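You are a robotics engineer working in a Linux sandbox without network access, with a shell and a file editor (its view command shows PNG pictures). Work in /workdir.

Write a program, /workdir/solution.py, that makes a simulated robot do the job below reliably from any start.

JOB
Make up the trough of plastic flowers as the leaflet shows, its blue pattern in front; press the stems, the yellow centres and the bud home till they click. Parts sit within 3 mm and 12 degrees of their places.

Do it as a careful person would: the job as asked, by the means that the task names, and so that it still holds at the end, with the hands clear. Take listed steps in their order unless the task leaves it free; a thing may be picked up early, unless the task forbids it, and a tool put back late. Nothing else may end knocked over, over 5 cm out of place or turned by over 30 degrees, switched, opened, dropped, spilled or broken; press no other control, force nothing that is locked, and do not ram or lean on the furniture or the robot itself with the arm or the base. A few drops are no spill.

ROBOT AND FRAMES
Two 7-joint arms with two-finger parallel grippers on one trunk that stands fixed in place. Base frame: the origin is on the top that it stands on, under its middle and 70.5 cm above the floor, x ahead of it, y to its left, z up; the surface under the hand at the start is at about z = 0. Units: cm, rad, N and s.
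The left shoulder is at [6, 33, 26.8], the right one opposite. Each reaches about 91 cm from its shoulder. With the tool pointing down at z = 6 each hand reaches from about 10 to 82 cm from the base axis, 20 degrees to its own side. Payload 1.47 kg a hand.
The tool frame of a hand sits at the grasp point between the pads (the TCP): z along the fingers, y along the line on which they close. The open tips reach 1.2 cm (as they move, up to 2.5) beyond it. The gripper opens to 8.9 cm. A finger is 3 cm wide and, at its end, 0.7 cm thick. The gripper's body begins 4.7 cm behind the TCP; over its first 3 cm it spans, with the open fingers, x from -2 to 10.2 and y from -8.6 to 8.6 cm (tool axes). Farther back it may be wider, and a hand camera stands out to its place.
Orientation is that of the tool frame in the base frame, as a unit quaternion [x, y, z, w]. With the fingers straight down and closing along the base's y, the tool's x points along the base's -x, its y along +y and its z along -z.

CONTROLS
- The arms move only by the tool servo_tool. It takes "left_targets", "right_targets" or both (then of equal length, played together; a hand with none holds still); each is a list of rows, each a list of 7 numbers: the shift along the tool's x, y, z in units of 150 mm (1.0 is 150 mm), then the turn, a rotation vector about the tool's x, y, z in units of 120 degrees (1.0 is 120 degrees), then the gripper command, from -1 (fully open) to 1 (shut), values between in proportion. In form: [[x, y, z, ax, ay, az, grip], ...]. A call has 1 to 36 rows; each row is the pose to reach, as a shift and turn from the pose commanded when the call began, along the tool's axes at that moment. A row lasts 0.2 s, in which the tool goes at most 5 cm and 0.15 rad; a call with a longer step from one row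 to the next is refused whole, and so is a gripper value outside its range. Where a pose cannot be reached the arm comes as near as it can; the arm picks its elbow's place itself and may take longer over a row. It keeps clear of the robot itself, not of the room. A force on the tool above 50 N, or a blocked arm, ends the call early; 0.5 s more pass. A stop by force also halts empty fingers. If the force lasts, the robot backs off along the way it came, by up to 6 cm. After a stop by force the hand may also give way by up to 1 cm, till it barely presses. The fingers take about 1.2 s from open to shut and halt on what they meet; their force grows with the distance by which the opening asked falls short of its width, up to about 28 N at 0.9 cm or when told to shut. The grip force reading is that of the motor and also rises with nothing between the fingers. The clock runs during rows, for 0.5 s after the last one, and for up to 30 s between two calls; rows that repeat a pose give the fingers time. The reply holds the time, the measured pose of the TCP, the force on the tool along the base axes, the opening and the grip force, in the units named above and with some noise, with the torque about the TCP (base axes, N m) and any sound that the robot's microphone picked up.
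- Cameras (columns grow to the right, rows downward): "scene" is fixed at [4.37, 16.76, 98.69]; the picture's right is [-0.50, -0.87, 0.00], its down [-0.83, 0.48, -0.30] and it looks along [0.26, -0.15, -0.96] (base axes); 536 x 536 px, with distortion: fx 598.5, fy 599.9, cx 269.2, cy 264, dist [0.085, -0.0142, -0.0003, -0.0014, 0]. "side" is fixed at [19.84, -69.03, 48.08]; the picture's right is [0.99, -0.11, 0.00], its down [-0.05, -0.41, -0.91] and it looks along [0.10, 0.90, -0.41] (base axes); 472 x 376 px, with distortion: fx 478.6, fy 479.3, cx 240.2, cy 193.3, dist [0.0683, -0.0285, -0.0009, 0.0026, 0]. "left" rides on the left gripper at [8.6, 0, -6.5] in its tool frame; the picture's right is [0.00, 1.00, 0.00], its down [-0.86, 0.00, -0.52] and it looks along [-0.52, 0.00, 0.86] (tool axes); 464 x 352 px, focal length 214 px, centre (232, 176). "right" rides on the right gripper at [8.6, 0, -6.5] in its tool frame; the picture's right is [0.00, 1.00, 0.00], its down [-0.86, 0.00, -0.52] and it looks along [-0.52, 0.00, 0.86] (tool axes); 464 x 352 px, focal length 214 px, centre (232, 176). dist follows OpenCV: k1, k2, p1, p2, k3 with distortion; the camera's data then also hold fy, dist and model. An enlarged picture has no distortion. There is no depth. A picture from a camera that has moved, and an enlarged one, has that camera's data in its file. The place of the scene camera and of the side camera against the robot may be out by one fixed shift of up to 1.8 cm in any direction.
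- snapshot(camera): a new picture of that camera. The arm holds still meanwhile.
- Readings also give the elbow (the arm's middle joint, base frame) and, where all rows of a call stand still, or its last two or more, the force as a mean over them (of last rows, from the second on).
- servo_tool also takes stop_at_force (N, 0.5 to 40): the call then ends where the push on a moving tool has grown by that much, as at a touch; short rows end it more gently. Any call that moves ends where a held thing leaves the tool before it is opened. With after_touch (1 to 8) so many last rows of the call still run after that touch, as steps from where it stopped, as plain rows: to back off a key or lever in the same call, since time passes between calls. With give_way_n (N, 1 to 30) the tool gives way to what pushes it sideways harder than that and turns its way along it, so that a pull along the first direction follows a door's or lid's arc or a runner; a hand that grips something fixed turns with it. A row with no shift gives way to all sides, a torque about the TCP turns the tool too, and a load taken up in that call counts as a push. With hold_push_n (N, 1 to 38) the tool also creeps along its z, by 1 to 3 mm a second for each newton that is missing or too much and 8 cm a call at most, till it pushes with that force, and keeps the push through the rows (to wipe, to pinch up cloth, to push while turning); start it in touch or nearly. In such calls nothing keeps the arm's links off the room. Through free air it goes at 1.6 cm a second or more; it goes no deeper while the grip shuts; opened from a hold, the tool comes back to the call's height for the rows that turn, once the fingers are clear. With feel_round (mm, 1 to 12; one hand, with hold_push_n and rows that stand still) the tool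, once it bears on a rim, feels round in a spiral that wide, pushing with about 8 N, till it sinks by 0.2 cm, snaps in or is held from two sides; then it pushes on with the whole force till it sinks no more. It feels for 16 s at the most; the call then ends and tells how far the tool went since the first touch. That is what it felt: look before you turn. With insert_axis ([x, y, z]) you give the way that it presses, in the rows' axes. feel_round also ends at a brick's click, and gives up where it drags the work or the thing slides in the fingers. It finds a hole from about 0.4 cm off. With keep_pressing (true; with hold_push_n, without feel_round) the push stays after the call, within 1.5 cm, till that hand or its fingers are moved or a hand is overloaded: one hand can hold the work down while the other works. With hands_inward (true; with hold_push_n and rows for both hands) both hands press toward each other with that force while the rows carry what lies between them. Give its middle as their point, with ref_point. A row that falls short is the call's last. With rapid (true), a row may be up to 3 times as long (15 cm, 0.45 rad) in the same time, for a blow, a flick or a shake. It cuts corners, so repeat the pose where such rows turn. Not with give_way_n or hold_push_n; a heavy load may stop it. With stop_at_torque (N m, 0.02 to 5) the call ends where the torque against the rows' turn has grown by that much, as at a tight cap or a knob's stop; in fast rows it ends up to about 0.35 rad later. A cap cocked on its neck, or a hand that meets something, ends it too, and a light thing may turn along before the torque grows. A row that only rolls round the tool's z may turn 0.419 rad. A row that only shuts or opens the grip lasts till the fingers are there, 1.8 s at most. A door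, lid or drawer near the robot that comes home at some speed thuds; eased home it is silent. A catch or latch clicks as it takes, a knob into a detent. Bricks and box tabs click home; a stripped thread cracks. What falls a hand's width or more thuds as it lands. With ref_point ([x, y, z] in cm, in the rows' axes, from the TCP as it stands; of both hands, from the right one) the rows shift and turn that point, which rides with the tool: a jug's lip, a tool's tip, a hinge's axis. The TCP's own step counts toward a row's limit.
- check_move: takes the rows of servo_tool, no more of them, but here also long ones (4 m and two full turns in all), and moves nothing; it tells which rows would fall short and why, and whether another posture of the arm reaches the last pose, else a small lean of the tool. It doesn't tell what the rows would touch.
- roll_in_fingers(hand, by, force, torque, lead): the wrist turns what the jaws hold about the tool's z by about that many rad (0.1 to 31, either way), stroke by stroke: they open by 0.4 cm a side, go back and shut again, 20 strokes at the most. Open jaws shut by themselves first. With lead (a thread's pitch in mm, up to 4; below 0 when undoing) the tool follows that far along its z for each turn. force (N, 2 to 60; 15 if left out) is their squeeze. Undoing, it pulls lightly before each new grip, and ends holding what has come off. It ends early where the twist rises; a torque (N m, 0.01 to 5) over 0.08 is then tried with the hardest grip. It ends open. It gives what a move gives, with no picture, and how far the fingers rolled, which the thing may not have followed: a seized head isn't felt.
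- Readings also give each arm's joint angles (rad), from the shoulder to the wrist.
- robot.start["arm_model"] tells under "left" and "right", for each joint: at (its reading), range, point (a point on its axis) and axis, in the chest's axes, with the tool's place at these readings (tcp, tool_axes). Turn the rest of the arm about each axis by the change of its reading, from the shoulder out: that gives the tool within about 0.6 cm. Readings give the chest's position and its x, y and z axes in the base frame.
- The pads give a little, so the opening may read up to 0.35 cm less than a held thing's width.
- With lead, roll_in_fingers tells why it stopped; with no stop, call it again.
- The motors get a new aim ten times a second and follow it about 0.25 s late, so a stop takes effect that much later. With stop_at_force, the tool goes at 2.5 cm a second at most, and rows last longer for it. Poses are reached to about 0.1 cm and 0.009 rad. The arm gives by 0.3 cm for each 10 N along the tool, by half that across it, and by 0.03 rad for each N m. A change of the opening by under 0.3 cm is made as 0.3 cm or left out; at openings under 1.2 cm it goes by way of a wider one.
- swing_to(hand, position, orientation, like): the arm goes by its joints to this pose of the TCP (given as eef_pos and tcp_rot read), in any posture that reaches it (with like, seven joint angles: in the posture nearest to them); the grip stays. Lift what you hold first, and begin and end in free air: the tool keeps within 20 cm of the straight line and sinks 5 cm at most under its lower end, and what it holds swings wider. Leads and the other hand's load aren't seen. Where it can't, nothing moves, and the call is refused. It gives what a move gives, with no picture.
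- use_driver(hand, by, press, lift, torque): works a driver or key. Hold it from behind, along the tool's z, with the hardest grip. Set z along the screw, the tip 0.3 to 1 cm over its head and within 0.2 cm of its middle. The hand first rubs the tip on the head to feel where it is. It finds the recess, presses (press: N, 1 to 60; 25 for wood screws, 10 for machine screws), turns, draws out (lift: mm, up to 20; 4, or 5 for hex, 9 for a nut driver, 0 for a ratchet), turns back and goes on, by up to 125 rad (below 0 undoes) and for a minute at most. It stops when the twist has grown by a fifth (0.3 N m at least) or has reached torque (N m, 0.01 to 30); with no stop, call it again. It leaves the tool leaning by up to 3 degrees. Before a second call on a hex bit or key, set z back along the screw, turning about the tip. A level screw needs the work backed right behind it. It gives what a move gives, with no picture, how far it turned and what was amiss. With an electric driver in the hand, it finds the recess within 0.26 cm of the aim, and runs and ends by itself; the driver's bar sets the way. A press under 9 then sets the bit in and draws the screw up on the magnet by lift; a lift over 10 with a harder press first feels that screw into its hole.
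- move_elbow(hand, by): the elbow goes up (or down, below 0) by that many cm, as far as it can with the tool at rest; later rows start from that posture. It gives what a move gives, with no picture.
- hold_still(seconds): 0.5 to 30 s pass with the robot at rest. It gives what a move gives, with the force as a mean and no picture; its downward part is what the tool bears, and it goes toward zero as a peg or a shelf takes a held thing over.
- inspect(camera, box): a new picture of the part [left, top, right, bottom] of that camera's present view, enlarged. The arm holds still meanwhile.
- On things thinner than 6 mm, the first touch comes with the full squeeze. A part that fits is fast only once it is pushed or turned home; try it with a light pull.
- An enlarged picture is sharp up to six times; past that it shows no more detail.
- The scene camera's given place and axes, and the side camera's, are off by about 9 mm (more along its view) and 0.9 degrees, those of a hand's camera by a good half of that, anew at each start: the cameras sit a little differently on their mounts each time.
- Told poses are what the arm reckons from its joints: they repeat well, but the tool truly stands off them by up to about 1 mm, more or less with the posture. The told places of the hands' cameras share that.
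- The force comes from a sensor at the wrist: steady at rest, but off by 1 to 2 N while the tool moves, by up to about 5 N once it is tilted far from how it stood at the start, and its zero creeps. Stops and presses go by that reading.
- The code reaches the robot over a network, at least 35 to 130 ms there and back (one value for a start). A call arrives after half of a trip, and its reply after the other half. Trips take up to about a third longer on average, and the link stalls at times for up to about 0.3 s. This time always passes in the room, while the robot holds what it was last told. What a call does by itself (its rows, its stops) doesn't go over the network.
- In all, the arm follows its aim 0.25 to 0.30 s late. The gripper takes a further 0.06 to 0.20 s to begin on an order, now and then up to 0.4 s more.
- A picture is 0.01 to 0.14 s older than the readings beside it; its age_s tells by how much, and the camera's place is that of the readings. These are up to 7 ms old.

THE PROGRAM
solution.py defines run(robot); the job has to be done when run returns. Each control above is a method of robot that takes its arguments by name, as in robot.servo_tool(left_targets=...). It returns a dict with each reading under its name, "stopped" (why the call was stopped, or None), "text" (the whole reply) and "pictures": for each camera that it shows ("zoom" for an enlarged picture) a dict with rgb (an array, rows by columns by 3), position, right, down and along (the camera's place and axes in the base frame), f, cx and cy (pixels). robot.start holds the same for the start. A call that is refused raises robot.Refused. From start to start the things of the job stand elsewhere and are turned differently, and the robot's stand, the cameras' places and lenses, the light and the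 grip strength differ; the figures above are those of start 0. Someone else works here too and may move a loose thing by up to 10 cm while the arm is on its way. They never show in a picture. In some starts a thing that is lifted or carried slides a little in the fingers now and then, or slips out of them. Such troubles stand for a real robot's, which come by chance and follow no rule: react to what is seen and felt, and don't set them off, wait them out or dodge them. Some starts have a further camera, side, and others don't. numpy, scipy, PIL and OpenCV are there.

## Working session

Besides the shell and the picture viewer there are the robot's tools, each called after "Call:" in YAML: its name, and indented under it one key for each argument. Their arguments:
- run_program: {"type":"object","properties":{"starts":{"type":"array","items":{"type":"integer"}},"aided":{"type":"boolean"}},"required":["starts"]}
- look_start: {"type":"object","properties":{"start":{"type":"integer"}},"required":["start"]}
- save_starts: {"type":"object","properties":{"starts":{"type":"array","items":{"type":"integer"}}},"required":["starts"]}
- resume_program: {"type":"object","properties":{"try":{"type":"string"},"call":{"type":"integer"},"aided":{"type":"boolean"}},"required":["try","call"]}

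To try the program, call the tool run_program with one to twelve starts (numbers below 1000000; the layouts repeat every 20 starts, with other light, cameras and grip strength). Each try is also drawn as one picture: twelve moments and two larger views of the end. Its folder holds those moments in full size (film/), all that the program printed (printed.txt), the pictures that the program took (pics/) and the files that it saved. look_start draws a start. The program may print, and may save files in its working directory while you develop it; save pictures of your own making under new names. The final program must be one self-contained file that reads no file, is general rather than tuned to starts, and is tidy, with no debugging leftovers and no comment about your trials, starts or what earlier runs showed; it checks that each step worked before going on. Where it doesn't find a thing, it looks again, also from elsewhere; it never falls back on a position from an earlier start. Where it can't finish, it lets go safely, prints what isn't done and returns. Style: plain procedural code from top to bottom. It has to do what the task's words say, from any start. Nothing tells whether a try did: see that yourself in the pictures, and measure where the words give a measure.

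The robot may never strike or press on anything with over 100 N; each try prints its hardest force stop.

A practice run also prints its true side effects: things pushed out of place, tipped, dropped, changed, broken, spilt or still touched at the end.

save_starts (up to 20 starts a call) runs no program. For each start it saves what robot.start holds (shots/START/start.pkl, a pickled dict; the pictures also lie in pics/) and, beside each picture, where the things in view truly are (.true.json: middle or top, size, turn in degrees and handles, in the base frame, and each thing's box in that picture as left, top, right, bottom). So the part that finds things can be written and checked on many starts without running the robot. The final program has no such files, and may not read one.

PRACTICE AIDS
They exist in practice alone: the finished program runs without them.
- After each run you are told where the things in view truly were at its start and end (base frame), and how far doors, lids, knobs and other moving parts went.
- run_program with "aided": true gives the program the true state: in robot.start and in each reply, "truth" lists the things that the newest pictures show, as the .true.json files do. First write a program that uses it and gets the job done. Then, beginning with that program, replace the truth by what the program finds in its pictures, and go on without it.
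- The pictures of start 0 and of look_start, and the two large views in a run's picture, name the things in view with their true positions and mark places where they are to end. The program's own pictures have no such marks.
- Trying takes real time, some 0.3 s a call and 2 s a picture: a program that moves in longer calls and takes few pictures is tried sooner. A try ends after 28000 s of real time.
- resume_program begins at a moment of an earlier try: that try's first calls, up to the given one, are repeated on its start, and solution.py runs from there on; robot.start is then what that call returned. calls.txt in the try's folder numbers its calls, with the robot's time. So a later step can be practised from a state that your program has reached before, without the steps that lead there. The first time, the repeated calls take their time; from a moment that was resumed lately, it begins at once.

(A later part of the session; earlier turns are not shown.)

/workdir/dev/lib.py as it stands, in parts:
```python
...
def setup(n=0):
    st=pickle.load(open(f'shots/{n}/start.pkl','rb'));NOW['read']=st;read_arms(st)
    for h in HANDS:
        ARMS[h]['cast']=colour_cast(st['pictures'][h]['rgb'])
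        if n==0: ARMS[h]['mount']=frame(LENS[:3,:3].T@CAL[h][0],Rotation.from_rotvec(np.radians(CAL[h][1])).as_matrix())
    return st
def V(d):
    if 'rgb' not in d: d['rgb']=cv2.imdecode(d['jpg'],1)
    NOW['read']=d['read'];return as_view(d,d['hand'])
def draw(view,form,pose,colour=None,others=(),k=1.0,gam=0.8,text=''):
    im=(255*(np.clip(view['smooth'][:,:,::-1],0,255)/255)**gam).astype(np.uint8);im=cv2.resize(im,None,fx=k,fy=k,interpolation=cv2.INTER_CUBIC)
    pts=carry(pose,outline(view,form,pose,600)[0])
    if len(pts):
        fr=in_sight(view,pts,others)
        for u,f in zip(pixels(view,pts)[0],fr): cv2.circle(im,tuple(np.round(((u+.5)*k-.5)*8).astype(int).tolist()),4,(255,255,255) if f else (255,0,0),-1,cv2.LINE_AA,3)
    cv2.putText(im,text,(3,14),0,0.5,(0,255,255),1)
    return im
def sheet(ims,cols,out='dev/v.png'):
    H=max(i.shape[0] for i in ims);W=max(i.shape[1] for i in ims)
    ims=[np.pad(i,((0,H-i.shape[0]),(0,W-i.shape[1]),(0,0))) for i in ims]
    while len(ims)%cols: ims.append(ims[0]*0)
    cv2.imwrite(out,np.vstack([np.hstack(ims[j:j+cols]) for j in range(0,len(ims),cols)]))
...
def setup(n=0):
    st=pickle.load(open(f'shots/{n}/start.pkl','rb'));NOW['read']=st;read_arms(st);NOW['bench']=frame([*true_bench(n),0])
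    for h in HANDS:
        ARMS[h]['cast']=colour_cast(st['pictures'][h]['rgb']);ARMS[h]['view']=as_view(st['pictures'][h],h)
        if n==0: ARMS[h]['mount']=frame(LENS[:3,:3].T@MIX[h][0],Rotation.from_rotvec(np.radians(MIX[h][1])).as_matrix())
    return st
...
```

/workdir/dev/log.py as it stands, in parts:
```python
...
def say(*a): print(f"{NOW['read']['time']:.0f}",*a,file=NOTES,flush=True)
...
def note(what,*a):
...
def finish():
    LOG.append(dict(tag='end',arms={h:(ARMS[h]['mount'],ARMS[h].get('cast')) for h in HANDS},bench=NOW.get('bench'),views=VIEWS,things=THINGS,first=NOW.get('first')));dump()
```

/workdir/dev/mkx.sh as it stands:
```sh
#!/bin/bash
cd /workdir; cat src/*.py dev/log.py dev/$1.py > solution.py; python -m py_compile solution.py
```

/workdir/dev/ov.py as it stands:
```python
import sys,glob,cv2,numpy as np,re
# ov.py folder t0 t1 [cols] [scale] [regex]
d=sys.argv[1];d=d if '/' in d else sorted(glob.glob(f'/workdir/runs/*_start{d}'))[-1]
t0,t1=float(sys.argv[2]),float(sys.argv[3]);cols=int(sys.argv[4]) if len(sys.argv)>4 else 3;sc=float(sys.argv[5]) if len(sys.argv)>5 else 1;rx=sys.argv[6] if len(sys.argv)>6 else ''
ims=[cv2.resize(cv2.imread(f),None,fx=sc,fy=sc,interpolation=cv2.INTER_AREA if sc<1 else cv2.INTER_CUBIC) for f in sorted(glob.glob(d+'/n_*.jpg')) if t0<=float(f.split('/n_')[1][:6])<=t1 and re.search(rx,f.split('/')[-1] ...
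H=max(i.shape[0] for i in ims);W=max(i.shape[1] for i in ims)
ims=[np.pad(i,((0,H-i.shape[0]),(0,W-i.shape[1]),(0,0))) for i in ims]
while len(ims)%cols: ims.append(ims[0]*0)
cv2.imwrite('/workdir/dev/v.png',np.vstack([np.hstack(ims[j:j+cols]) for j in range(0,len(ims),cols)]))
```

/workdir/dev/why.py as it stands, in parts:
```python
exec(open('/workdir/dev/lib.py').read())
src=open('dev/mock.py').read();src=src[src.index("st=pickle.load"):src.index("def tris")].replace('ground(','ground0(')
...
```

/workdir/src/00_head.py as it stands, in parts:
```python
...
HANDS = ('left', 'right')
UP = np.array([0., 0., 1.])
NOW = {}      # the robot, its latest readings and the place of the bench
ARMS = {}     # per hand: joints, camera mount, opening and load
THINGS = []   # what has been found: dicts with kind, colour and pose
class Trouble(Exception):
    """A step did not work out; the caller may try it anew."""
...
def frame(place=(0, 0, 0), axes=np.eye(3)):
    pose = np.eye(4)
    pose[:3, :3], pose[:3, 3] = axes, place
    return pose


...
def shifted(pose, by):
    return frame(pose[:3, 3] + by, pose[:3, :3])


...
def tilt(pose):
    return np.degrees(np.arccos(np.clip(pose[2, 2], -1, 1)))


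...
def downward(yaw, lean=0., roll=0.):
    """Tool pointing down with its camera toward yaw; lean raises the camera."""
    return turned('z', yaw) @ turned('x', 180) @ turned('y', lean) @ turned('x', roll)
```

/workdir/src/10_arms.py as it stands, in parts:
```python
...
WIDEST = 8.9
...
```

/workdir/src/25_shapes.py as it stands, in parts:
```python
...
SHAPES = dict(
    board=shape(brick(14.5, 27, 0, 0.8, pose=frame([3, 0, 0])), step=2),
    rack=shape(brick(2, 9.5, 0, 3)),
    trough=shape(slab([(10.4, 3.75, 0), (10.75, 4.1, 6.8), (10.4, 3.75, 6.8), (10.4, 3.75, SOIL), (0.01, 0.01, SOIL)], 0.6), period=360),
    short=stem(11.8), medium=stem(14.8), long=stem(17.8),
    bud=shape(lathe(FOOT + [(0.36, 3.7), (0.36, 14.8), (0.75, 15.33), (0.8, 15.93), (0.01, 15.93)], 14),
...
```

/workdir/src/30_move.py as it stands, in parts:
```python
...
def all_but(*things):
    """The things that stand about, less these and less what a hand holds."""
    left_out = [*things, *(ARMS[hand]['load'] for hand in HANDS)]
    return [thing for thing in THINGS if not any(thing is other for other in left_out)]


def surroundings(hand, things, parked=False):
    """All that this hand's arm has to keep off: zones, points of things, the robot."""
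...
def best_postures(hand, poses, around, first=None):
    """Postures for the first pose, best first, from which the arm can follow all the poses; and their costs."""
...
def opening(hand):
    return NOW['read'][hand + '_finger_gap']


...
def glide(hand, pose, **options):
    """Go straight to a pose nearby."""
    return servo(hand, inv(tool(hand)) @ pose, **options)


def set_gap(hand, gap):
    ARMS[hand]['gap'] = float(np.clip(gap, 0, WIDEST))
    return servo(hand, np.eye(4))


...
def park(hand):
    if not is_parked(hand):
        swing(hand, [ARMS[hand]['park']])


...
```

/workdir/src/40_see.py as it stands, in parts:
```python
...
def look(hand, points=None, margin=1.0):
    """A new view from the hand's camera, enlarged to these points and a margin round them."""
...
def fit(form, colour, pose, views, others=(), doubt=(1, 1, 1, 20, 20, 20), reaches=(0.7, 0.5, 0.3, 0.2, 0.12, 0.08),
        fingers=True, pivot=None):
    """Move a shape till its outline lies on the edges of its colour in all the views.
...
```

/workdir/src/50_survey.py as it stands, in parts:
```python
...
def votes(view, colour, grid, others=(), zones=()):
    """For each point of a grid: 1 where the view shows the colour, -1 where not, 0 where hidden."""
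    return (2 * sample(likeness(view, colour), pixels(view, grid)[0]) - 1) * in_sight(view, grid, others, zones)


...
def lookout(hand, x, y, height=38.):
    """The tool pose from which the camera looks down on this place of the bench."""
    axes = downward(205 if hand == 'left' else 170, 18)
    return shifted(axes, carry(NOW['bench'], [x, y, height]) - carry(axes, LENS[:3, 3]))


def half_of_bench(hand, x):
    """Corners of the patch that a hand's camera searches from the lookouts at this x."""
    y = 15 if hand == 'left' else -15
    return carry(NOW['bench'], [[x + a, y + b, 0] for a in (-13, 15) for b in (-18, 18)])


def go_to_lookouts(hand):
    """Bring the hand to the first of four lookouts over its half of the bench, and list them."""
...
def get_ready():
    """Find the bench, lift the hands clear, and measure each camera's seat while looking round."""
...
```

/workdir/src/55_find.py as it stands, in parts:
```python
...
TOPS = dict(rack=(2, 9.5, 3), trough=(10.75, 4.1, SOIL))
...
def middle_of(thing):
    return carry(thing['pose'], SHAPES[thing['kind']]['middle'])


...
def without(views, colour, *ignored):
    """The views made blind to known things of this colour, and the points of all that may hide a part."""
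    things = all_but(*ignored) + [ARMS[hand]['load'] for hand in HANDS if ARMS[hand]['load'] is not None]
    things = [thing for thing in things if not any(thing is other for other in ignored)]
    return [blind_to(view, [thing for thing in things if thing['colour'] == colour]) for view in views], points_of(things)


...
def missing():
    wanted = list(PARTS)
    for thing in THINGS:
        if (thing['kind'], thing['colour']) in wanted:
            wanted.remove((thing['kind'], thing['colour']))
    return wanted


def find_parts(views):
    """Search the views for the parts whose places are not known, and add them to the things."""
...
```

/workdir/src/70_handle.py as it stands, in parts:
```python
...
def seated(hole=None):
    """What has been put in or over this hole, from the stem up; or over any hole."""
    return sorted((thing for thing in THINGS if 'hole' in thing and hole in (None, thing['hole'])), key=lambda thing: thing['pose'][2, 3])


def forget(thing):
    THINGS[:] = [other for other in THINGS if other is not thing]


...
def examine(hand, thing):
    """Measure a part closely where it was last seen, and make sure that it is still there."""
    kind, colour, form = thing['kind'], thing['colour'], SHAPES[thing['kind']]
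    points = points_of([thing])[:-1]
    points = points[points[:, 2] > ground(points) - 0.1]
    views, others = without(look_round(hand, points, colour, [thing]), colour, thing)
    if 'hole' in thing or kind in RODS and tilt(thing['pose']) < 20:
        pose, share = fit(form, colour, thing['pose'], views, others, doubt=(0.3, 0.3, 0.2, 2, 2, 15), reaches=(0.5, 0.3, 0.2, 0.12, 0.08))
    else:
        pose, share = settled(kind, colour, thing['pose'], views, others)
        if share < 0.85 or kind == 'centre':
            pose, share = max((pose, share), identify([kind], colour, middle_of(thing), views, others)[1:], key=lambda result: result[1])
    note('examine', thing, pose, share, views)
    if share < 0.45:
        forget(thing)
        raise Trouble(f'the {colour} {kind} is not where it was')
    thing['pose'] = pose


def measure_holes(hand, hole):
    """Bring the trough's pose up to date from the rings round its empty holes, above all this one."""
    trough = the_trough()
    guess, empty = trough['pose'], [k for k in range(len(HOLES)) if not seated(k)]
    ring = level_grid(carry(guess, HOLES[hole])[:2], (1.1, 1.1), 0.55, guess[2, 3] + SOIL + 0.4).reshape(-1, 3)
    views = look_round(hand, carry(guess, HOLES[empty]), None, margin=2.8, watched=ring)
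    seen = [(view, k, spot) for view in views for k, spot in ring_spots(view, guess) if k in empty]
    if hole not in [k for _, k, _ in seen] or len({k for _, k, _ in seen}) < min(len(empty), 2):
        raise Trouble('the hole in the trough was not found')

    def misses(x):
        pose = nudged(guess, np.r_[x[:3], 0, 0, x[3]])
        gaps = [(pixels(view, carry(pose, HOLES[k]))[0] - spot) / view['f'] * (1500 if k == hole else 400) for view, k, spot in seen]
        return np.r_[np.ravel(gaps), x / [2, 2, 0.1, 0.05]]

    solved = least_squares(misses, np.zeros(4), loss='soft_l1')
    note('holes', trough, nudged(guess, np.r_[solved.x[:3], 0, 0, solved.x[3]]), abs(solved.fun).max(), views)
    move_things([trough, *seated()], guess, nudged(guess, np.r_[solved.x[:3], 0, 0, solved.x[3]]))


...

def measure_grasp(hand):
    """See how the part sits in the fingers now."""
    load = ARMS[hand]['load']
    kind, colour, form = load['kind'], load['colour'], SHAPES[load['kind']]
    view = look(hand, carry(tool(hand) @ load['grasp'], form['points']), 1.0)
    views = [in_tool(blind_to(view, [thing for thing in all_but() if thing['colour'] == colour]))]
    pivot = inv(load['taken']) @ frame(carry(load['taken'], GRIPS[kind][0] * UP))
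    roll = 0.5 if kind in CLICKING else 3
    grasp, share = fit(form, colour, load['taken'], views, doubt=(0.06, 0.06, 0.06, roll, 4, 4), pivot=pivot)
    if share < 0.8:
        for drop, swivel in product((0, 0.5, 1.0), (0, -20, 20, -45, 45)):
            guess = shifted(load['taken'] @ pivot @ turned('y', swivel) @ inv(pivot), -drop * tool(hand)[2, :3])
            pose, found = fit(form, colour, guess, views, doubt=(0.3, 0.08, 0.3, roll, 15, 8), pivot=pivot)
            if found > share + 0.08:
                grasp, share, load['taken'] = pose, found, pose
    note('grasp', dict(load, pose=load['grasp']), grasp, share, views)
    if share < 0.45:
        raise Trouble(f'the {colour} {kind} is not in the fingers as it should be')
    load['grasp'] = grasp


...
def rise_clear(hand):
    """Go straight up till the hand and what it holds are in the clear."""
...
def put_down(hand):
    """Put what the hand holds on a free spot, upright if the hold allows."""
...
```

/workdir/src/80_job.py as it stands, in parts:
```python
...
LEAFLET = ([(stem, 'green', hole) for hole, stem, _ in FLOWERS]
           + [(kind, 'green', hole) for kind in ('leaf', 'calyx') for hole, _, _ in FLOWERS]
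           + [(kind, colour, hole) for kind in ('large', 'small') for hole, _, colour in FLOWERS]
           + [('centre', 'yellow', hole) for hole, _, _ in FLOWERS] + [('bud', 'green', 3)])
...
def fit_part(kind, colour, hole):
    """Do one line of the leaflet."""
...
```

View /workdir/dev/v.png

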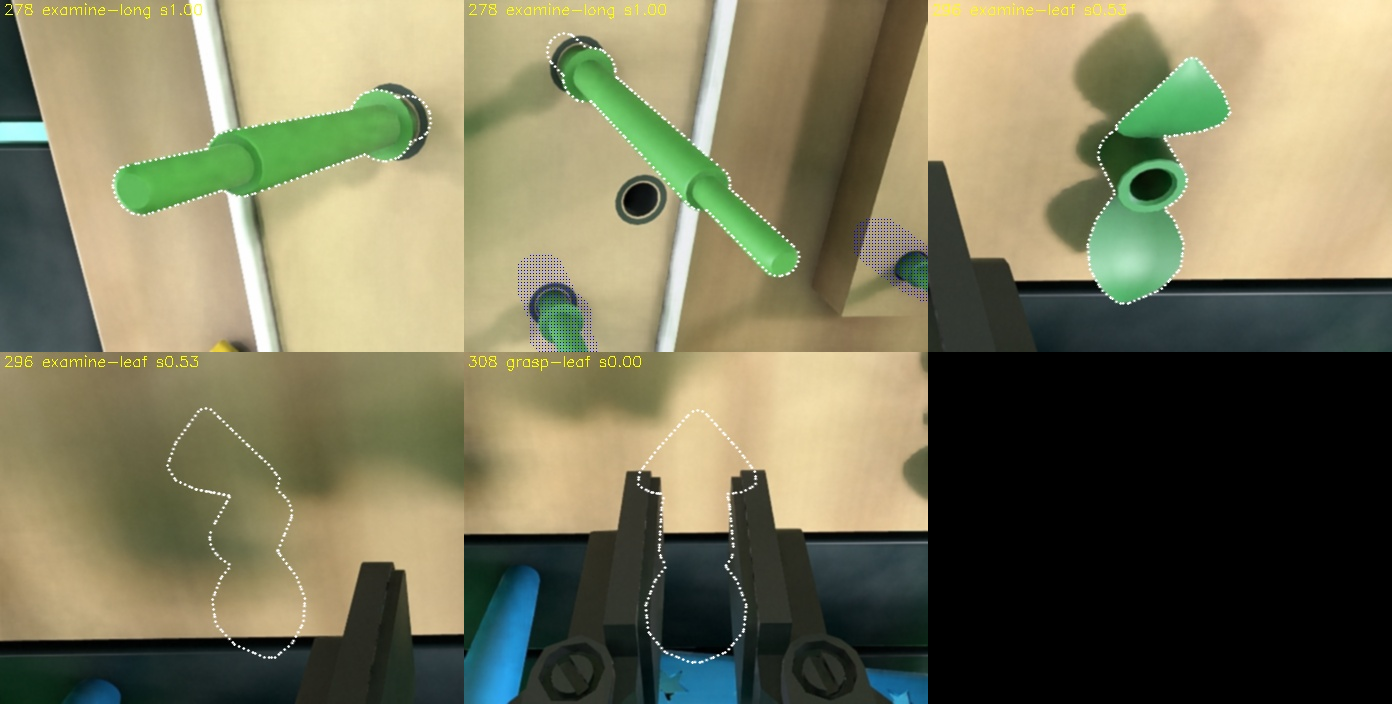

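View /workdir/dev/w.png

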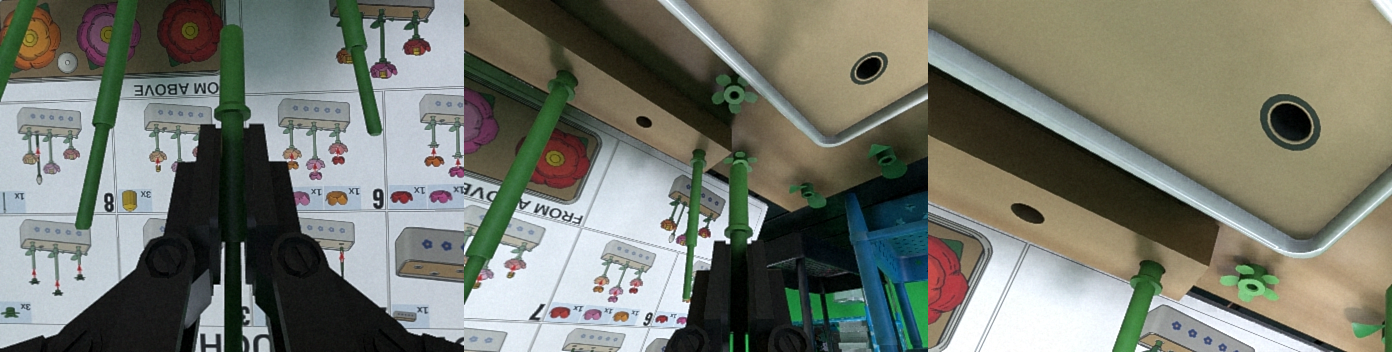

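```bash
cd /workdir; python - <<'E'
p='src/70_handle.py';s=open(p).read()
s=s.replace("""    if share < 0.45:
        forget(thing)
        raise Trouble(f'the {colour} {kind} is not where it was')""","""    if share < 0.6:
        forget(thing)
        raise Trouble(f'the {colour} {kind} is not where it was')""")
s=s.replace("""    if hole not in [k for _, k, _ in seen] or len({k for _, k, _ in seen}) < min(len(empty), 2):
""","""    if hole not in [k for _, k, _ in seen]:
""")
s=s.replace("x / [2, 2, 0.1, 0.05]]","x / [2, 2, 0.1, 0.02]]")
s=s.replace("""def measure_grasp(hand):
    \"\"\"See how the part sits in the fingers now.\"\"\"
    load = ARMS[hand]['load']
    kind, colour, form = load['kind'], load['colour'], SHAPES[load['kind']]
""","""def gripping(hand):
    return opening(hand) > 0.35 and NOW['read'][hand + '_grasp_force'] > 3


def check_grip(hand):
    load = ARMS[hand]['load']
    if not gripping(hand):
        ARMS[hand]['load'] = None
        forget(load)
        raise Trouble(f"the {load['colour']} {load['kind']} is not in the fingers")


def measure_grasp(hand):
    \"\"\"See how the part sits in the fingers now.\"\"\"
    check_grip(hand)
    load = ARMS[hand]['load']
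    kind, colour, form = load['kind'], load['colour'], SHAPES[load['kind']]
""")
open(p,'w').write(s)
p='src/80_job.py';s=open(p).read()
s+='''

def take_stock():
    """Look over the whole bench anew: drop what is no longer where it was, and search for what is missing."""
    views = []
    for hand, other in (('right', 'left'), ('left', 'right')):
        park(other)
        if ARMS[hand]['load'] is None:
            set_gap(hand, WIDEST)
        for x, y in go_to_lookouts(hand):
            glide(hand, lookout(hand, x, y))
            views.append(look(hand, half_of_bench(hand, x), 0))
    for thing in all_but():
        if 'hole' not in thing and thing['kind'] not in TOPS:
            blind, others = without(views, thing['colour'], thing)
            share = fit(SHAPES[thing['kind']], thing['colour'], thing['pose'], blind, others, doubt=(0.1, 0.1, 0.1, 3, 3, 3), reaches=(0.3, 0.2))[1]
            if share < 0.45:
                note('gone', thing['kind'], thing['colour'], share)
                forget(thing)
    known = len(THINGS)
    find_parts(views)
    note('found', [(thing['kind'], thing['colour'], middle_of(thing), round(tilt(thing['pose']))) for thing in THINGS[known:]], missing())


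def recover():
    for hand in HANDS:
        if ARMS[hand]['load'] is not None and not gripping(hand):
            forget(ARMS[hand]['load'])
            ARMS[hand]['load'] = None
        rise_clear(hand)
        if ARMS[hand]['load'] is not None:
            put_down(hand)
    take_stock()
'''
open(p,'w').write(s)
E
cat > dev/t11.py <<'E'
import traceback,copy
def run(robot):
    NOW.update(robot=robot, read=robot.start, settled=True, clicks=0, whim=0., chance=np.random.default_rng(0))
    try:
        get_ready();NOW['first']=copy.deepcopy(THINGS);say('missing',missing())
        for kind, colour, hole in LEAFLET:
            for attempt in range(3):
                try:
                    if attempt: recover()
                    if not any(t['kind']==kind for t in seated(hole)): fit_part(kind, colour, hole)
                    break
                except Trouble as e: say('TROUBLE',e);print(round(NOW['read']['time']),e)
            else: break
        for h in HANDS: park(h)
    except Exception: say(traceback.format_exc()[-600:]);print(traceback.format_exc()[-200:])
    finally: finish()
E
dev/mkx.sh t11
```

```text
(no output)
```

Call:
run_program:
  starts: [20,22]
  aided: true

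```text
start 20: the program ran to its end; ended at 266 s after 176 calls; force stops 0; side effects: none; picture: runs/019_start20/film.png
truly, at the start (base frame, cm): white flower trough middle [30.5, 8.0, 4.2], turned -90.0 degrees; leaf pair middle [26.8, 32.0, 1.7], turned -34.0 degrees; green calyx middle [17.7, 18.4, 0.6], turned -109.0 degrees; large red petal cup middle [19.7, -15.1, 2.0], turned 63.0 degrees; small red petal cup middle [17.5, -5.8, 1.1], turned -162.0 degrees; leaf pair middle [33.5, 30.5, 1.7], turned -90.0 degrees; green calyx middle [38.6, 14.6, 1.4], turned 44.0 degrees; large pink petal cup middle [33.5, -14.8, 2.0], turned -90.0 degrees; small pink petal cup middle [36.1, -8.1, 1.8], turned -5.0 degrees; leaf pair middle [42.5, 30.5, 1.7], turned -90.0 degrees; green calyx middle [44.1, 20.6, 1.4], turned -63.0 degrees; large orange petal cup middle [43.4, -17.5, 2.0], turned 9.0 degrees; small orange petal cup middle [44.3, -4.6, 1.8], turned 23.0 degrees; short green stem middle [44.0, 10.5, 6.7], turned 0.0 degrees; yellow flower centre middle [16.3, 27.9, 0.8], turned -163.0 degrees; long green stem middle [44.0, 5.5, 9.7], turned 0.0 degrees
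truly, at the end (base frame, cm): white flower trough middle [30.8, 8.1, 4.2], turned -89.0 degrees; leaf pair middle [26.9, 31.9, 1.7], turned -33.0 degrees; green calyx middle [17.7, 18.4, 0.6], turned -109.0 degrees; large red petal cup middle [20.2, -15.2, 2.0], turned 63.0 degrees; small red petal cup middle [17.7, -5.8, 1.0], turned -162.0 degrees; leaf pair middle [33.7, 30.5, 1.7], turned -89.0 degrees; green calyx middle [38.9, 14.6, 1.4], turned 44.0 degrees; large pink petal cup middle [34.0, -14.8, 2.0], turned -90.0 degrees; small pink petal cup middle [36.5, -8.1, 1.8], turned -5.0 degrees; leaf pair middle [42.7, 30.6, 1.7], turned -90.0 degrees; green calyx middle [44.3, 20.7, 1.4], turned -63.0 degrees; large orange petal cup middle [43.9, -17.4, 2.0], turned 9.0 degrees; small orange petal cup middle [44.7, -4.5, 1.8], turned 24.0 degrees; short green stem middle [30.7, 15.6, 10.4], turned 57.0 degrees; yellow flower centre middle [16.3, 27.9, 0.8], turned -163.0 degrees; long green stem middle [44.4, 5.6, 9.7], turned 0.0 degrees
154 the green medium is not where it was
194 no green medium is in sight
250 no green medium is in sight

start 22: the program ran to its end; ended at 695 s after 506 calls; force stops 0; side effects: fl leaves1 is still touched; picture: runs/019_start22/film.png
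truly, at the start (base frame, cm): white flower trough middle [30.5, 18.0, 4.2], turned -90.0 degrees; leaf pair middle [18.1, 39.7, 0.9], turned -178.0 degrees; green calyx middle [18.2, 29.9, 0.6], turned 165.0 degrees; large red petal cup middle [24.5, -4.8, 2.0], turned -90.0 degrees; small red petal cup middle [19.2, 5.5, 1.8], turned -123.0 degrees; leaf pair middle [33.5, 40.5, 1.7], turned -90.0 degrees; green calyx middle [39.5, 27.5, 1.4], turned 81.0 degrees; large pink petal cup middle [33.5, -4.8, 2.0], turned -90.0 degrees; small pink petal cup middle [34.2, 2.5, 1.8], turned 11.0 degrees; leaf pair middle [42.5, 40.5, 1.7], turned -90.0 degrees; green calyx middle [44.4, 30.0, 1.4], turned -5.0 degrees; large orange petal cup middle [42.5, -4.8, 2.0], turned -90.0 degrees; small orange petal cup middle [44.5, 2.8, 1.8], turned -90.0 degrees; short green stem middle [44.0, 20.5, 6.7], turned 0.0 degrees; yellow flower centre middle [23.3, 10.7, 1.6], turned -134.0 degrees; long green stem middle [44.0, 15.5, 9.7], turned 0.0 degrees
truly, at the end (base frame, cm): white flower trough middle [30.2, 18.0, 4.2], turned -89.0 degrees; leaf pair middle [18.2, 39.7, 4.0], turned -179.0 degrees; green calyx middle [18.2, 29.9, 0.6], turned 165.0 degrees; large red petal cup middle [24.5, -4.8, 2.0], turned -90.0 degrees; small red petal cup middle [19.2, 5.5, 1.8], turned -123.0 degrees; leaf pair middle [29.4, 2.0, 1.8], turned 119.0 degrees; green calyx middle [39.5, 27.5, 1.4], turned 81.0 degrees; large pink petal cup middle [33.5, -4.8, 2.0], turned -90.0 degrees; small pink petal cup middle [34.2, 2.5, 1.8], turned 11.0 degrees; leaf pair middle [30.1, 25.6, 9.4], turned 153.0 degrees; green calyx middle [44.4, 30.0, 1.4], turned -5.0 degrees; large orange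 petal cup middle [42.5, -4.8, 2.0], turned -90.0 degrees; small orange petal cup middle [44.5, 2.8, 1.8], turned -90.0 degrees; short green stem middle [30.0, 25.5, 10.4], turned -89.0 degrees; yellow flower centre middle [23.4, 10.7, 1.6], turned -134.0 degrees; long green stem middle [30.2, 18.0, 13.4], turned -88.0 degrees
460 the part does not go on
615 the part does not go on
695 the green leaf is not in the fingers as it should be

    ~~~~~^^^^^^^^^^^^^^^^^^^^^^^^^^^^
  File "solution.py", line 557, in swing
    raise Trouble(f'there is no free way for the {hand} arm')
<run_path>.Trouble: there is no free way for the left arm
```

```bash
cd /workdir; cut -c1-170 runs/019_start20/notes.txt | head -32; cut -c1-170 runs/019_start22/notes.txt | tail -n +26 | head -70; python dev/ov.py 20 0 300 3
```

```text
53 missing []
85 examine-short s1.00 [44.1  10.58  6.69] d [ 0.26  0.21 -0.01] r [  0.  -0. -12.] T0
95 GRIP short green left c7 lean 45 yaw 3 w0.82 gap 0.84 F27.4 [-0.4  0.3  0.6] off [-0.06 -0.01  0.04] seat
100 grasp-short s0.98 [-4.95  0.01  5.85] d [-0.01 -0.   -0.09] r [0. 0. 0.] gap 0.84
119 holes-trough s0.13 [30.46  8.09  4.2 ] d [0.14 0.26 0.  ] r [ 0.  0. -0.] 
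120 grasp-short s0.96 [-4.94 -0.04  5.85] d [ 0.   -0.05 -0.  ] r [-0. -0.  1.] gap 0.84
129 thread (0, 0) left 0.16 entry 2.50 lean 45 yaw 60 off [ 0.01 -0.01] [-0.5  0.4  1.6]
130 push 2 True [-1.4  2.1 13.5] [ 0.03  0.   -0.13]
143 examine-short s0.99 [30.43 15.7  10.48] d [-0.06  0.11  0.08] r [ 0.  0. -1.] T0
143 SEAT short 0 [-0.15 -0.07  0.08] T0 spin -1 True
154 examine-medium s0.15 [44.01  0.54  7.99] d [ 0.09  0.03 -0.2 ] r [ 1.  2. -6.] T2
154 TROUBLE the green medium is not where it was
194 gone bud green 0.3076923076923077
194 gone large red 0.3136645962732919
194 gone large pink 0.2675324675324675
194 gone small pink 0.3353115727002967
194 gone large orange 0.3474178403755869
194 gone small orange 0.2874251497005988
194 gone centre yellow 0.4485981308411215
194 found [('large', 'red', array([ 20.11, -15.17,   1.91]), 0), ('large', 'pink', array([ 33.96, -14.77,   1.91]), 0), ('small', 'pink', array([36.48, -8.05,  1.7 ]), 0)
194 TROUBLE no green medium is in sight
250 found [] [('medium', 'green'), ('bud', 'green')]
250 TROUBLE no green medium is in sight
249 thread (0, 0) left 0.15 entry 2.50 lean 0 yaw 196 off [ 0.04 -0.  ] [-0.4  0.1  0.1]
253 push 5 False [-1.4  1.9 24.3] [ 0.13 -0.06 -0.07]
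270 push 6 True [-0.4 -0.1 23.1] [ 0.07  0.   -0.14]
281 examine-long s1.00 [30.29 18.05 13.37] d [0.   0.05 0.03] r [-0. -0.  3.] T0
281 SEAT long 1 [-0.05  0.04  0.03] T0 spin 3 True
298 examine-leaf s1.00 [42.51 40.54  1.63] d [-0.06  0.09 -0.01] r [ 0. -0. -0.] T0
304 GRIP leaf green left c9 lean -15 yaw 270 w2.05 gap 1.75 F6.8 [ 0.   0.3 -0.2] off [ 0.06 -0.03 -0.02] seat
307 grasp-leaf s0.80 [0.29 0.13 3.03] d [ 0.01  0.14 -0.  ] r [-4.  1. -0.] gap 1.75
318 pin-short s1.00 [30.08 25.55 16.3 ] d [0.39 0.01 0.03] r [-0.  0. -0.] 
319 grasp-leaf s0.75 [ 0.29 -0.14  3.04] d [ 0.   -0.27  0.  ] r [ 6. -0.  1.] gap 1.75
329 thread (0, 0) left 4.16 entry 7.74 lean -16 yaw 152 off [0.04 0.01] [-0.1  0.2  0.2]
333 thread (1, 0) left 4.13 entry 7.74 lean -16 yaw 152 off [0.02 0.01] [-0.2  0.2  0.3]
337 thread (-1, 0) left 4.14 entry 7.74 lean -16 yaw 152 off [ 0.01 -0.02] [-0.2  0.3  0. ]
346 thread (0, 1) left -0.06 entry 7.74 lean -16 yaw 152 off [-0.01  0.01] [-0.2  0.1  0.2]
358 examine-leaf s1.00 [30.15 25.51  9.3 ] d [ 0.04 -0.02 -0.13] r [-0. -0.  1.] T0
358 SEAT leaf 0 [ 0.05  0.   -0.13] T0 spin 1 False
373 examine-leaf s1.02 [33.54 40.53  1.62] d [-0.06  0.1  -0.02] r [ 0. -0. -0.] T0
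382 GRIP leaf green left c13 lean 0 yaw 270 w2.05 gap 1.73 F6.9 [-0.1  0.  -0.4] off [-0.   -0.09  0.  ] seat
386 grasp-leaf s0.71 [-0.97  0.02  4.17] d [-0.88  0.01  0.77] r [-1. -4.  0.] gap 1.73
398 pin-medium s0.99 [30.37 10.56 19.21] d [-0.03  0.07 -0.08] r [0. 0. 0.] 
399 grasp-leaf s0.89 [-1.58 -0.03  4.74] d [-0.61 -0.05  0.57] r [ 2. -5. -0.] gap 1.73
408 thread (0, 0) left 6.65 entry 9.09 lean 8 yaw 331 off [ 0.01 -0.03] [-0.6  0.3 -0.1]
412 thread (1, 0) left 6.62 entry 9.09 lean 8 yaw 331 off [0.04 0.03] [-0.3  0.   0. ]
416 thread (-1, 0) left 6.59 entry 9.09 lean 8 yaw 331 off [ 0.05 -0.06] [-0.3  0.  -0.2]
421 thread (0, 1) left 6.60 entry 9.09 lean 8 yaw 331 off [ 0.   -0.03] [-0.2  0.   0.1]
425 thread (0, -1) left 6.59 entry 9.09 lean 8 yaw 331 off [ 0.03 -0.02] [-0.3 -0.1  0. ]
429 thread (1, 1) left 6.58 entry 9.09 lean 8 yaw 331 off [0.03 0.03] [-0.1  0.4  0. ]
434 thread (-1, -1) left 6.57 entry 9.09 lean 8 yaw 331 off [-0.   -0.03] [-0.2 -0.3  0.1]
438 thread (1, -1) left 6.58 entry 9.09 lean 8 yaw 331 off [0.05 0.  ] [-0.4  0.  -0.3]
442 thread (-1, 1) left 6.54 entry 9.09 lean 8 yaw 331 off [0.03 0.01] [0.  0.3 0.4]
446 thread (2, 0) left 6.57 entry 9.09 lean 8 yaw 331 off [ 0.08 -0.01] [-0.3 -0.1  0.1]
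451 thread (-2, 0) left 6.55 entry 9.09 lean 8 yaw 331 off [-0.03 -0.05] [-0.1  0.   0.1]
455 thread (0, 2) left 6.53 entry 9.09 lean 8 yaw 331 off [0.07 0.06] [-0.2  0.2  0.1]
459 thread (0, -2) left 6.53 entry 9.09 lean 8 yaw 331 off [ 0.02 -0.06] [-0.2  0.1  0. ]
460 TROUBLE the part does not go on
475 down [27.53  1.92  0.78] lean 9 yaw 210 [-0.6 -0.1 -0.6]
515 gone leaf green 0.21451104100946372
515 found [('leaf', 'green', array([26.06,  1.13,  1.65]), 0)] []
534 examine-leaf s0.98 [26.03  1.22  1.61] d [-0.03  0.09 -0.03] r [ 0.  0. -0.] T0
540 GRIP leaf green left c5 lean 0 yaw 30 w2.05 gap 1.73 F7.1 [-0.5  0.2 -0.2] off [ 0.03 -0.03  0.03] seat
542 grasp-leaf s0.82 [-1.07  0.    4.44] d [-1.06  0.    1.01] r [ 1. -6. -0.] gap 1.73
554 pin-medium s1.00 [30.38 10.55 19.24] d [ 0.01 -0.01  0.02] r [0. 0. 0.] 
555 grasp-leaf s0.88 [-1.1   0.07  4.45] d [-0.03  0.07  0.01] r [-3. -0.  0.] gap 1.73
563 thread (0, 0) left 6.86 entry 8.54 lean 6 yaw 332 off [ 0.07 -0.03] [-0.2  0.2 -0.7]
567 thread (1, 0) left 6.85 entry 8.54 lean 6 yaw 332 off [0.05 0.01] [ 1.2 -0.6 -0.7]
571 thread (-1, 0) left 6.81 entry 8.54 lean 6 yaw 332 off [ 0.02 -0.01] [-0.8  0.2  0.1]
576 thread (0, 1) left 6.79 entry 8.54 lean 6 yaw 332 off [ 0.   -0.06] [-0.5  0.2 -0.2]
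580 thread (0, -1) left 6.78 entry 8.54 lean 6 yaw 332 off [-0.   -0.04] [-0.4  0.1  0.1]
584 thread (1, 1) left 6.77 entry 8.54 lean 6 yaw 332 off [0.1  0.02] [-0.4  0.   0. ]
588 thread (-1, -1) left 6.79 entry 8.54 lean 6 yaw 332 off [-0.   -0.04] [-0.6  0.1  0. ]
592 thread (1, -1) left 6.76 entry 8.54 lean 6 yaw 332 off [ 0.06 -0.01] [-0.2 -0.2  0.2]
597 thread (-1, 1) left 6.76 entry 8.54 lean 6 yaw 332 off [ 0.04 -0.06] [-0.7  0.2 -0.2]
601 thread (2, 0) left 6.92 entry 8.54 lean 6 yaw 332 off [ 0.05 -0.05] [ 1.2 -0.4 -0.8]
606 thread (-2, 0) left 6.77 entry 8.54 lean 6 yaw 332 off [0.05 0.02] [-0.8 -0.3  0.1]
610 thread (0, 2) left 6.76 entry 8.54 lean 6 yaw 332 off [0.07 0.01] [-0.6 -0.2 -0.1]
614 thread (0, -2) left 6.76 entry 8.54 lean 6 yaw 332 off [-0.01 -0.02] [-0.5  0.   0.1]
615 TROUBLE the part does not go on
626 down [27.5   1.93  0.78] lean 6 yaw 300 [-0.4 -0.4 -0.5]
667 gone leaf green 0.0
667 found [('leaf', 'green', array([29.34,  1.95,  1.79]), 77)] []
685 examine-leaf s0.65 [17.98 39.68  0.85] d [-0.22  0.09 -0.02] r [ 1. -2. -2.] T3
692 GRIP leaf green left c22 lean -12 yaw 3 w2.29 gap 1.97 F5.9 [-0.9  0.  -0.3] off [-0.04  0.02 -0.01] seat
695 grasp-leaf s0.43 [-0.02  0.08  4.23] d [-0.97  0.06  1.04] r [ 0. -2.  2.] gap 1.97
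695 TROUBLE the green leaf is not in the fingers as it should be
695 Traceback (most recent call last):
  File "solution.py", line 1851, in run
    for h in HANDS: park(h)
                    ~~~~^^^
  File "solution.py", line 566, in park
    swing(hand, [ARMS[hand]['park']])
```

View /workdir/dev/v.png

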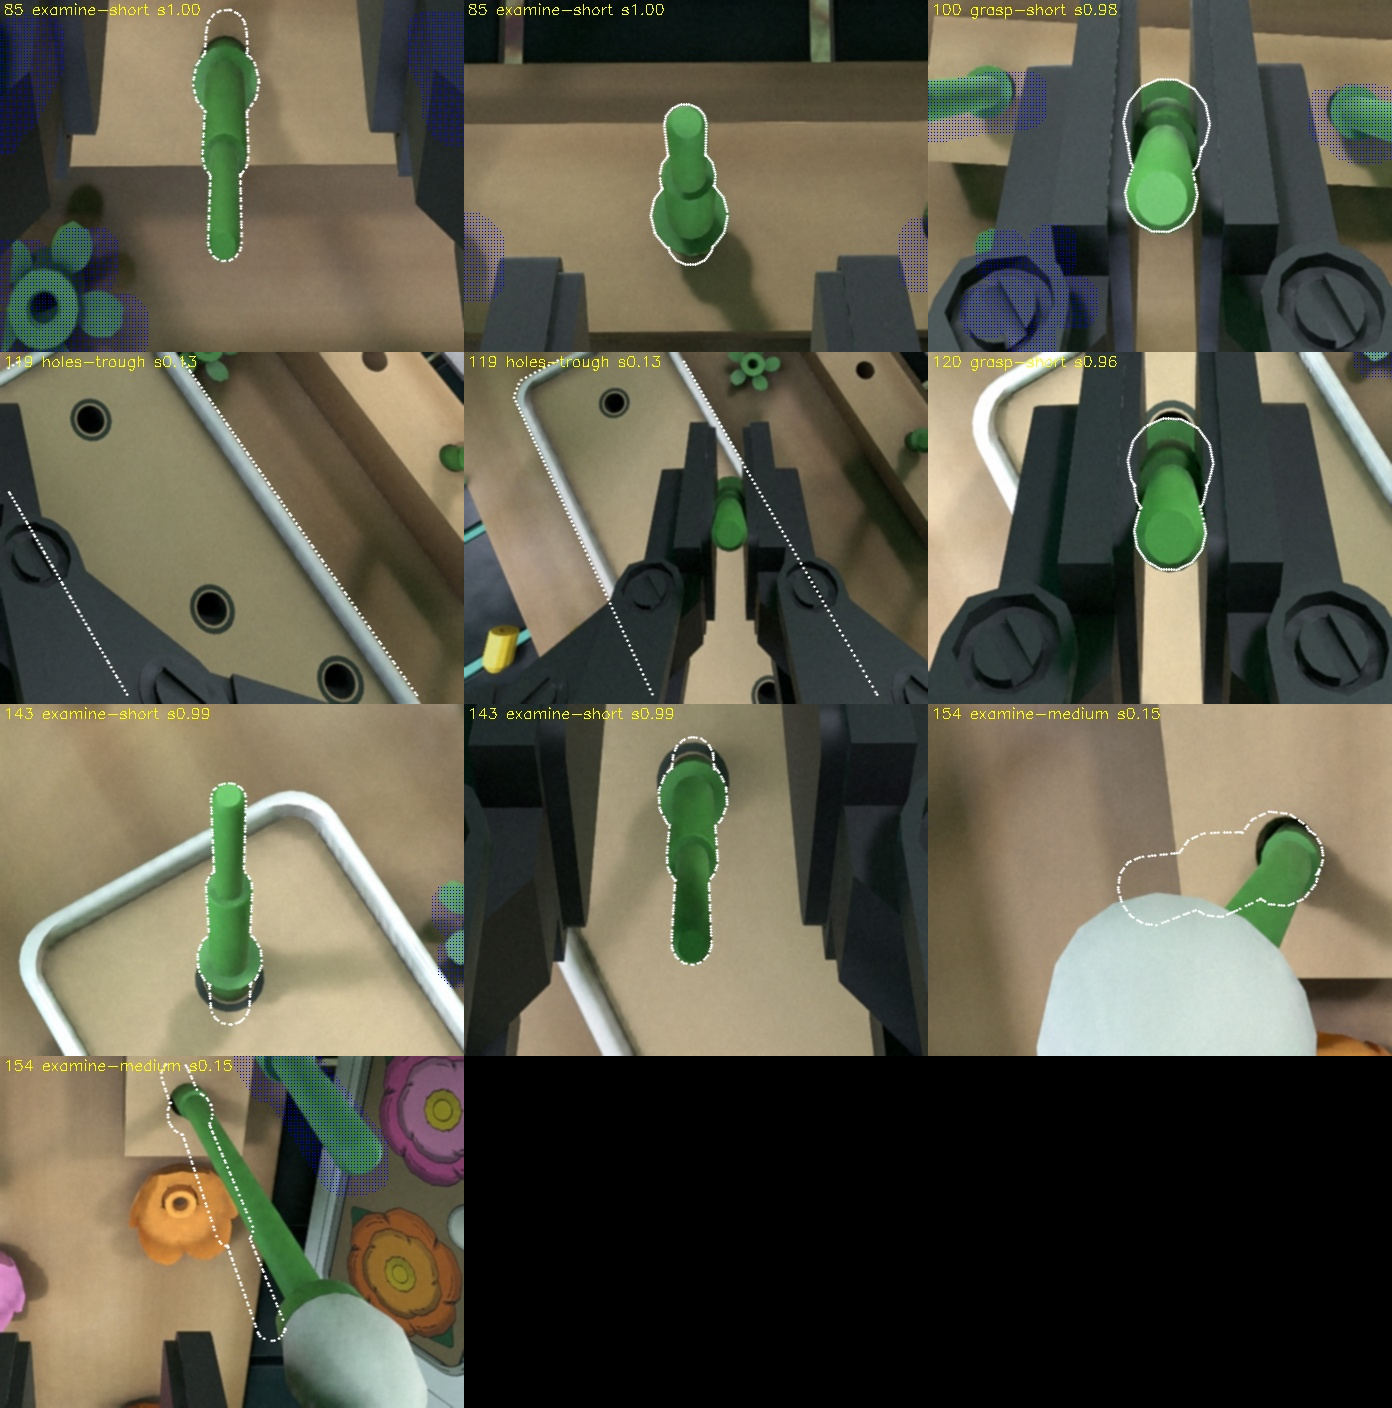

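```bash
cd /workdir; python dev/ov.py 22 300 700 3 1 grasp
```

```text
(no output)
```

View /workdir/dev/v.png

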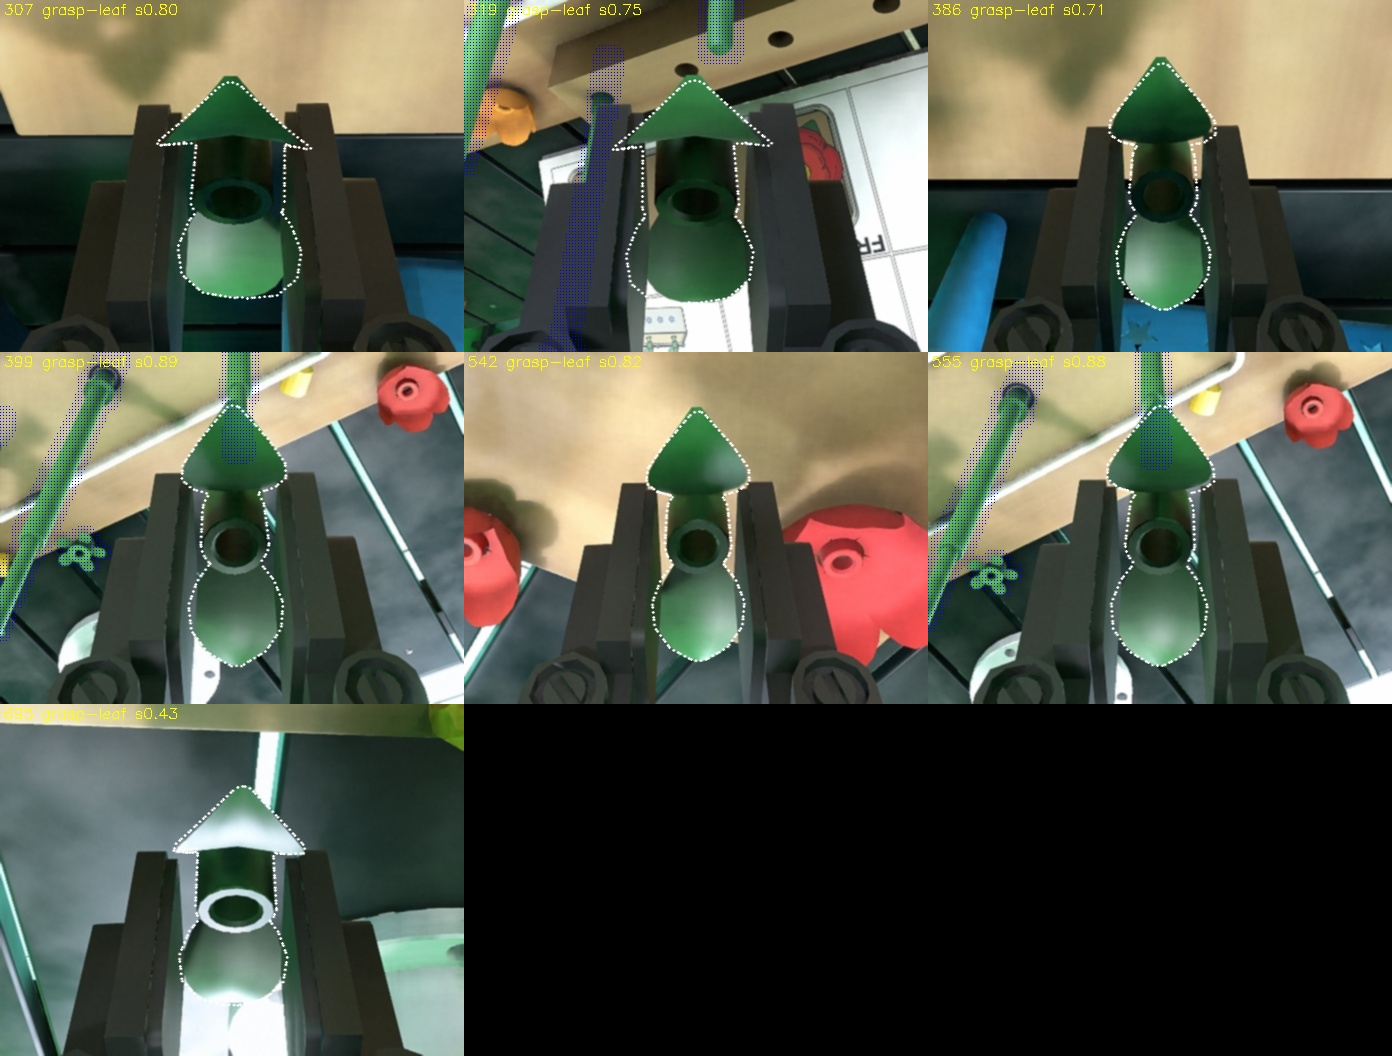

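```bash
cd /workdir; cat >> dev/lib.py <<'E'
def replay(run):
    """log of a run: returns (pictures, end); call at(entry) to restore the things"""
    d=run if '/' in str(run) else sorted(glob.glob(f'runs/*_start{run}'))[-1]
    n=int(d.split('start')[-1]);setup(n%20);L=pickle.load(open(d+'/log.pkl','rb'));E=L[-1]
    for h in HANDS: ARMS[h]['mount'],ARMS[h]['cast']=E['arms'][h]
    NOW.update(bench=E['bench'],unknown=[],clicks=0,whim=0.,chance=np.random.default_rng(0))
    for hand, place in zip(HANDS, ([22, 52, 55], [28, -38, 42])): ARMS[hand]['park'] = best_postures(hand, [shifted(downward(150), place)], surroundings0(hand))[0][0]
    return L[:-1],E
def surroundings0(hand):
    import copy
    return surroundings(hand,[])
def at(L,e,count):
    THINGS[:]=[dict(t) for t in e['things']]
    for h in HANDS:
        ARMS[h]['load']=None
        if e['load'][h]: ARMS[h]['load']=next(t for t in THINGS if t['kind']==e['load'][h]['kind'] and np.allclose(t['pose'],e['load'][h]['pose']))
    return [V(d) for d in L[e['n']-count:e['n']]]
def note(*a): pass
E
cat > dev/r1.py <<'E'
exec(open('/workdir/dev/lib.py').read())
L,E=replay(20)
print(E['arms'])
vs=[V(d) for d in L[:26]]
print([(i,d['hand'],round(d['f'])) for i,d in enumerate(L[:26])])
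views=[vs[k] for k in (1,4,7,10,14,17,20,23)];wholes=[vs[0],vs[13]]
for t in E['first']: print(t['kind'],t['colour'],middle_of(t),round(t.get('share',0),2))
heights=np.arange(8,20,.25)
for y in (15.5,10.5,5.5,.5):
    p=np.array([44,y,.8])
    g,w=(sum(votes(v,c,p+heights[None,:,None]*UP)[0] for v in views+wholes) for c in('green','grey'))
    print(y,g[::2].round().astype(int),w[::2].round().astype(int),sep='\n')
sheet([draw(v,SHAPES['bud'],frame([44,.5,.8])) for v in views+wholes],4)
E
export OMP_NUM_THREADS=1 OPENBLAS_NUM_THREADS=1; python dev/r1.py
```

```text
{'left': (array([[ 1.   , -0.007, -0.004,  0.078],
       [ 0.007,  1.   , -0.001,  0.12 ],
       [ 0.004,  0.001,  1.   ,  0.367],
       [ 0.   ,  0.   ,  0.   ,  1.   ]]), array([-0.023, -0.054])), 'right': (array([[ 1.   , -0.012, -0.001,  0.202],
       [ 0.012,  1.   , -0.002,  0.013],
       [ 0.001,  0.002,  1.   ,  0.011],
       [ 0.   ,  0.   ,  0.   ,  1.   ]]), array([-0.034, -0.061]))}
[(0, 'right', 214), (1, 'right', 376), (2, 'right', 652), (3, 'right', 608), (4, 'right', 363), (5, 'right', 631), (6, 'right', 608), (7, 'right', 363), (8, 'right', 561), (9, 'right', 608), (10, 'right', 378), (11, 'right', 582), (12, 'right', 608), (13, 'left', 214), (14, 'left', 337), (15, 'left', 677), (16, 'left', 608), (17, 'left', 320), (18, 'left', 635), (19, 'left', 608), (20, 'left', 320), (21, 'left', 569), (22, 'left', 608), (23, 'left', 337), (24, 'left', 615), (25, 'left', 608)]
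trough grey [30.325  7.835  4.2  ] 0
short green [43.838 10.375  6.691] 0.75
long green [43.869  5.423  9.725] 0.8
bud green [43.865 15.336 10.073] 0.44
medium green [43.918  0.519  8.193] 0.48
rack wood [43.809  7.917  2.3  ] 0
leaf green [26.662 31.858  1.627] 0.94
calyx green [38.435 14.412  1.353] 0.95
leaf green [33.376 30.332  1.643] 0.98
calyx green [17.492 18.253  0.579] 0.77
leaf green [42.355 30.316  1.64 ] 1.01
calyx green [43.956 20.413  1.349] 0.97
large red [ 19.622 -15.115   1.916] 0.95
small red [17.325 -5.881  1.041] 0.96
large pink [ 33.447 -14.799   1.907] 0.88
small pink [36.032 -8.11   1.703] 1.01
large orange [ 43.338 -17.519   1.911] 0.96
small orange [44.223 -4.6    1.702] 0.91
centre yellow [16.128 27.803  0.866] 1.0
centre yellow [21.707  5.399  2.048] 0.91
centre yellow [17.145  7.59   0.914] 0.97
15.5
[ 3  3  3  3  3  3  3  3  3  3  3  3  3  3  1 -2 -3 -3 -3 -3 -3 -3 -2 -2]
[-3 -3 -3 -3 -3 -3 -3 -3 -3 -3 -3 -3 -3 -3 -2 -3  0  1  2  1  0 -1  0  0]
10.5
[ 5  5  5  5  5  5  5  5  2 -4 -5 -5 -5 -5 -5 -5 -5 -3 -3 -3 -3 -3 -3 -3]
[-5 -5 -5 -5 -5 -5 -5 -5 -2 -3 -2 -1 -1 -2 -1 -3 -1  1  1  1  3  3  3  3]
5.5
[ 5  5  5  4  4  4  4  4  4  4  4  4  4  4  4  4  3  3  3  3  0  0 -2 -2]
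[-5 -5 -5 -4 -4 -4 -4 -4 -4 -4 -4 -4 -4 -4 -4 -4 -3 -3 -3 -3  0  0  0  0]
0.5
[ 3  3  3  3  3  3  3  3  3  3  3  3 -1  0 -1 -4 -4 -4 -4 -4 -4 -3 -1 -1]
[-3 -3 -3 -3 -3 -3 -3 -3 -3 -3 -3 -3  1  0  0  3  2  1  1  1  0  0  1 -1]
```

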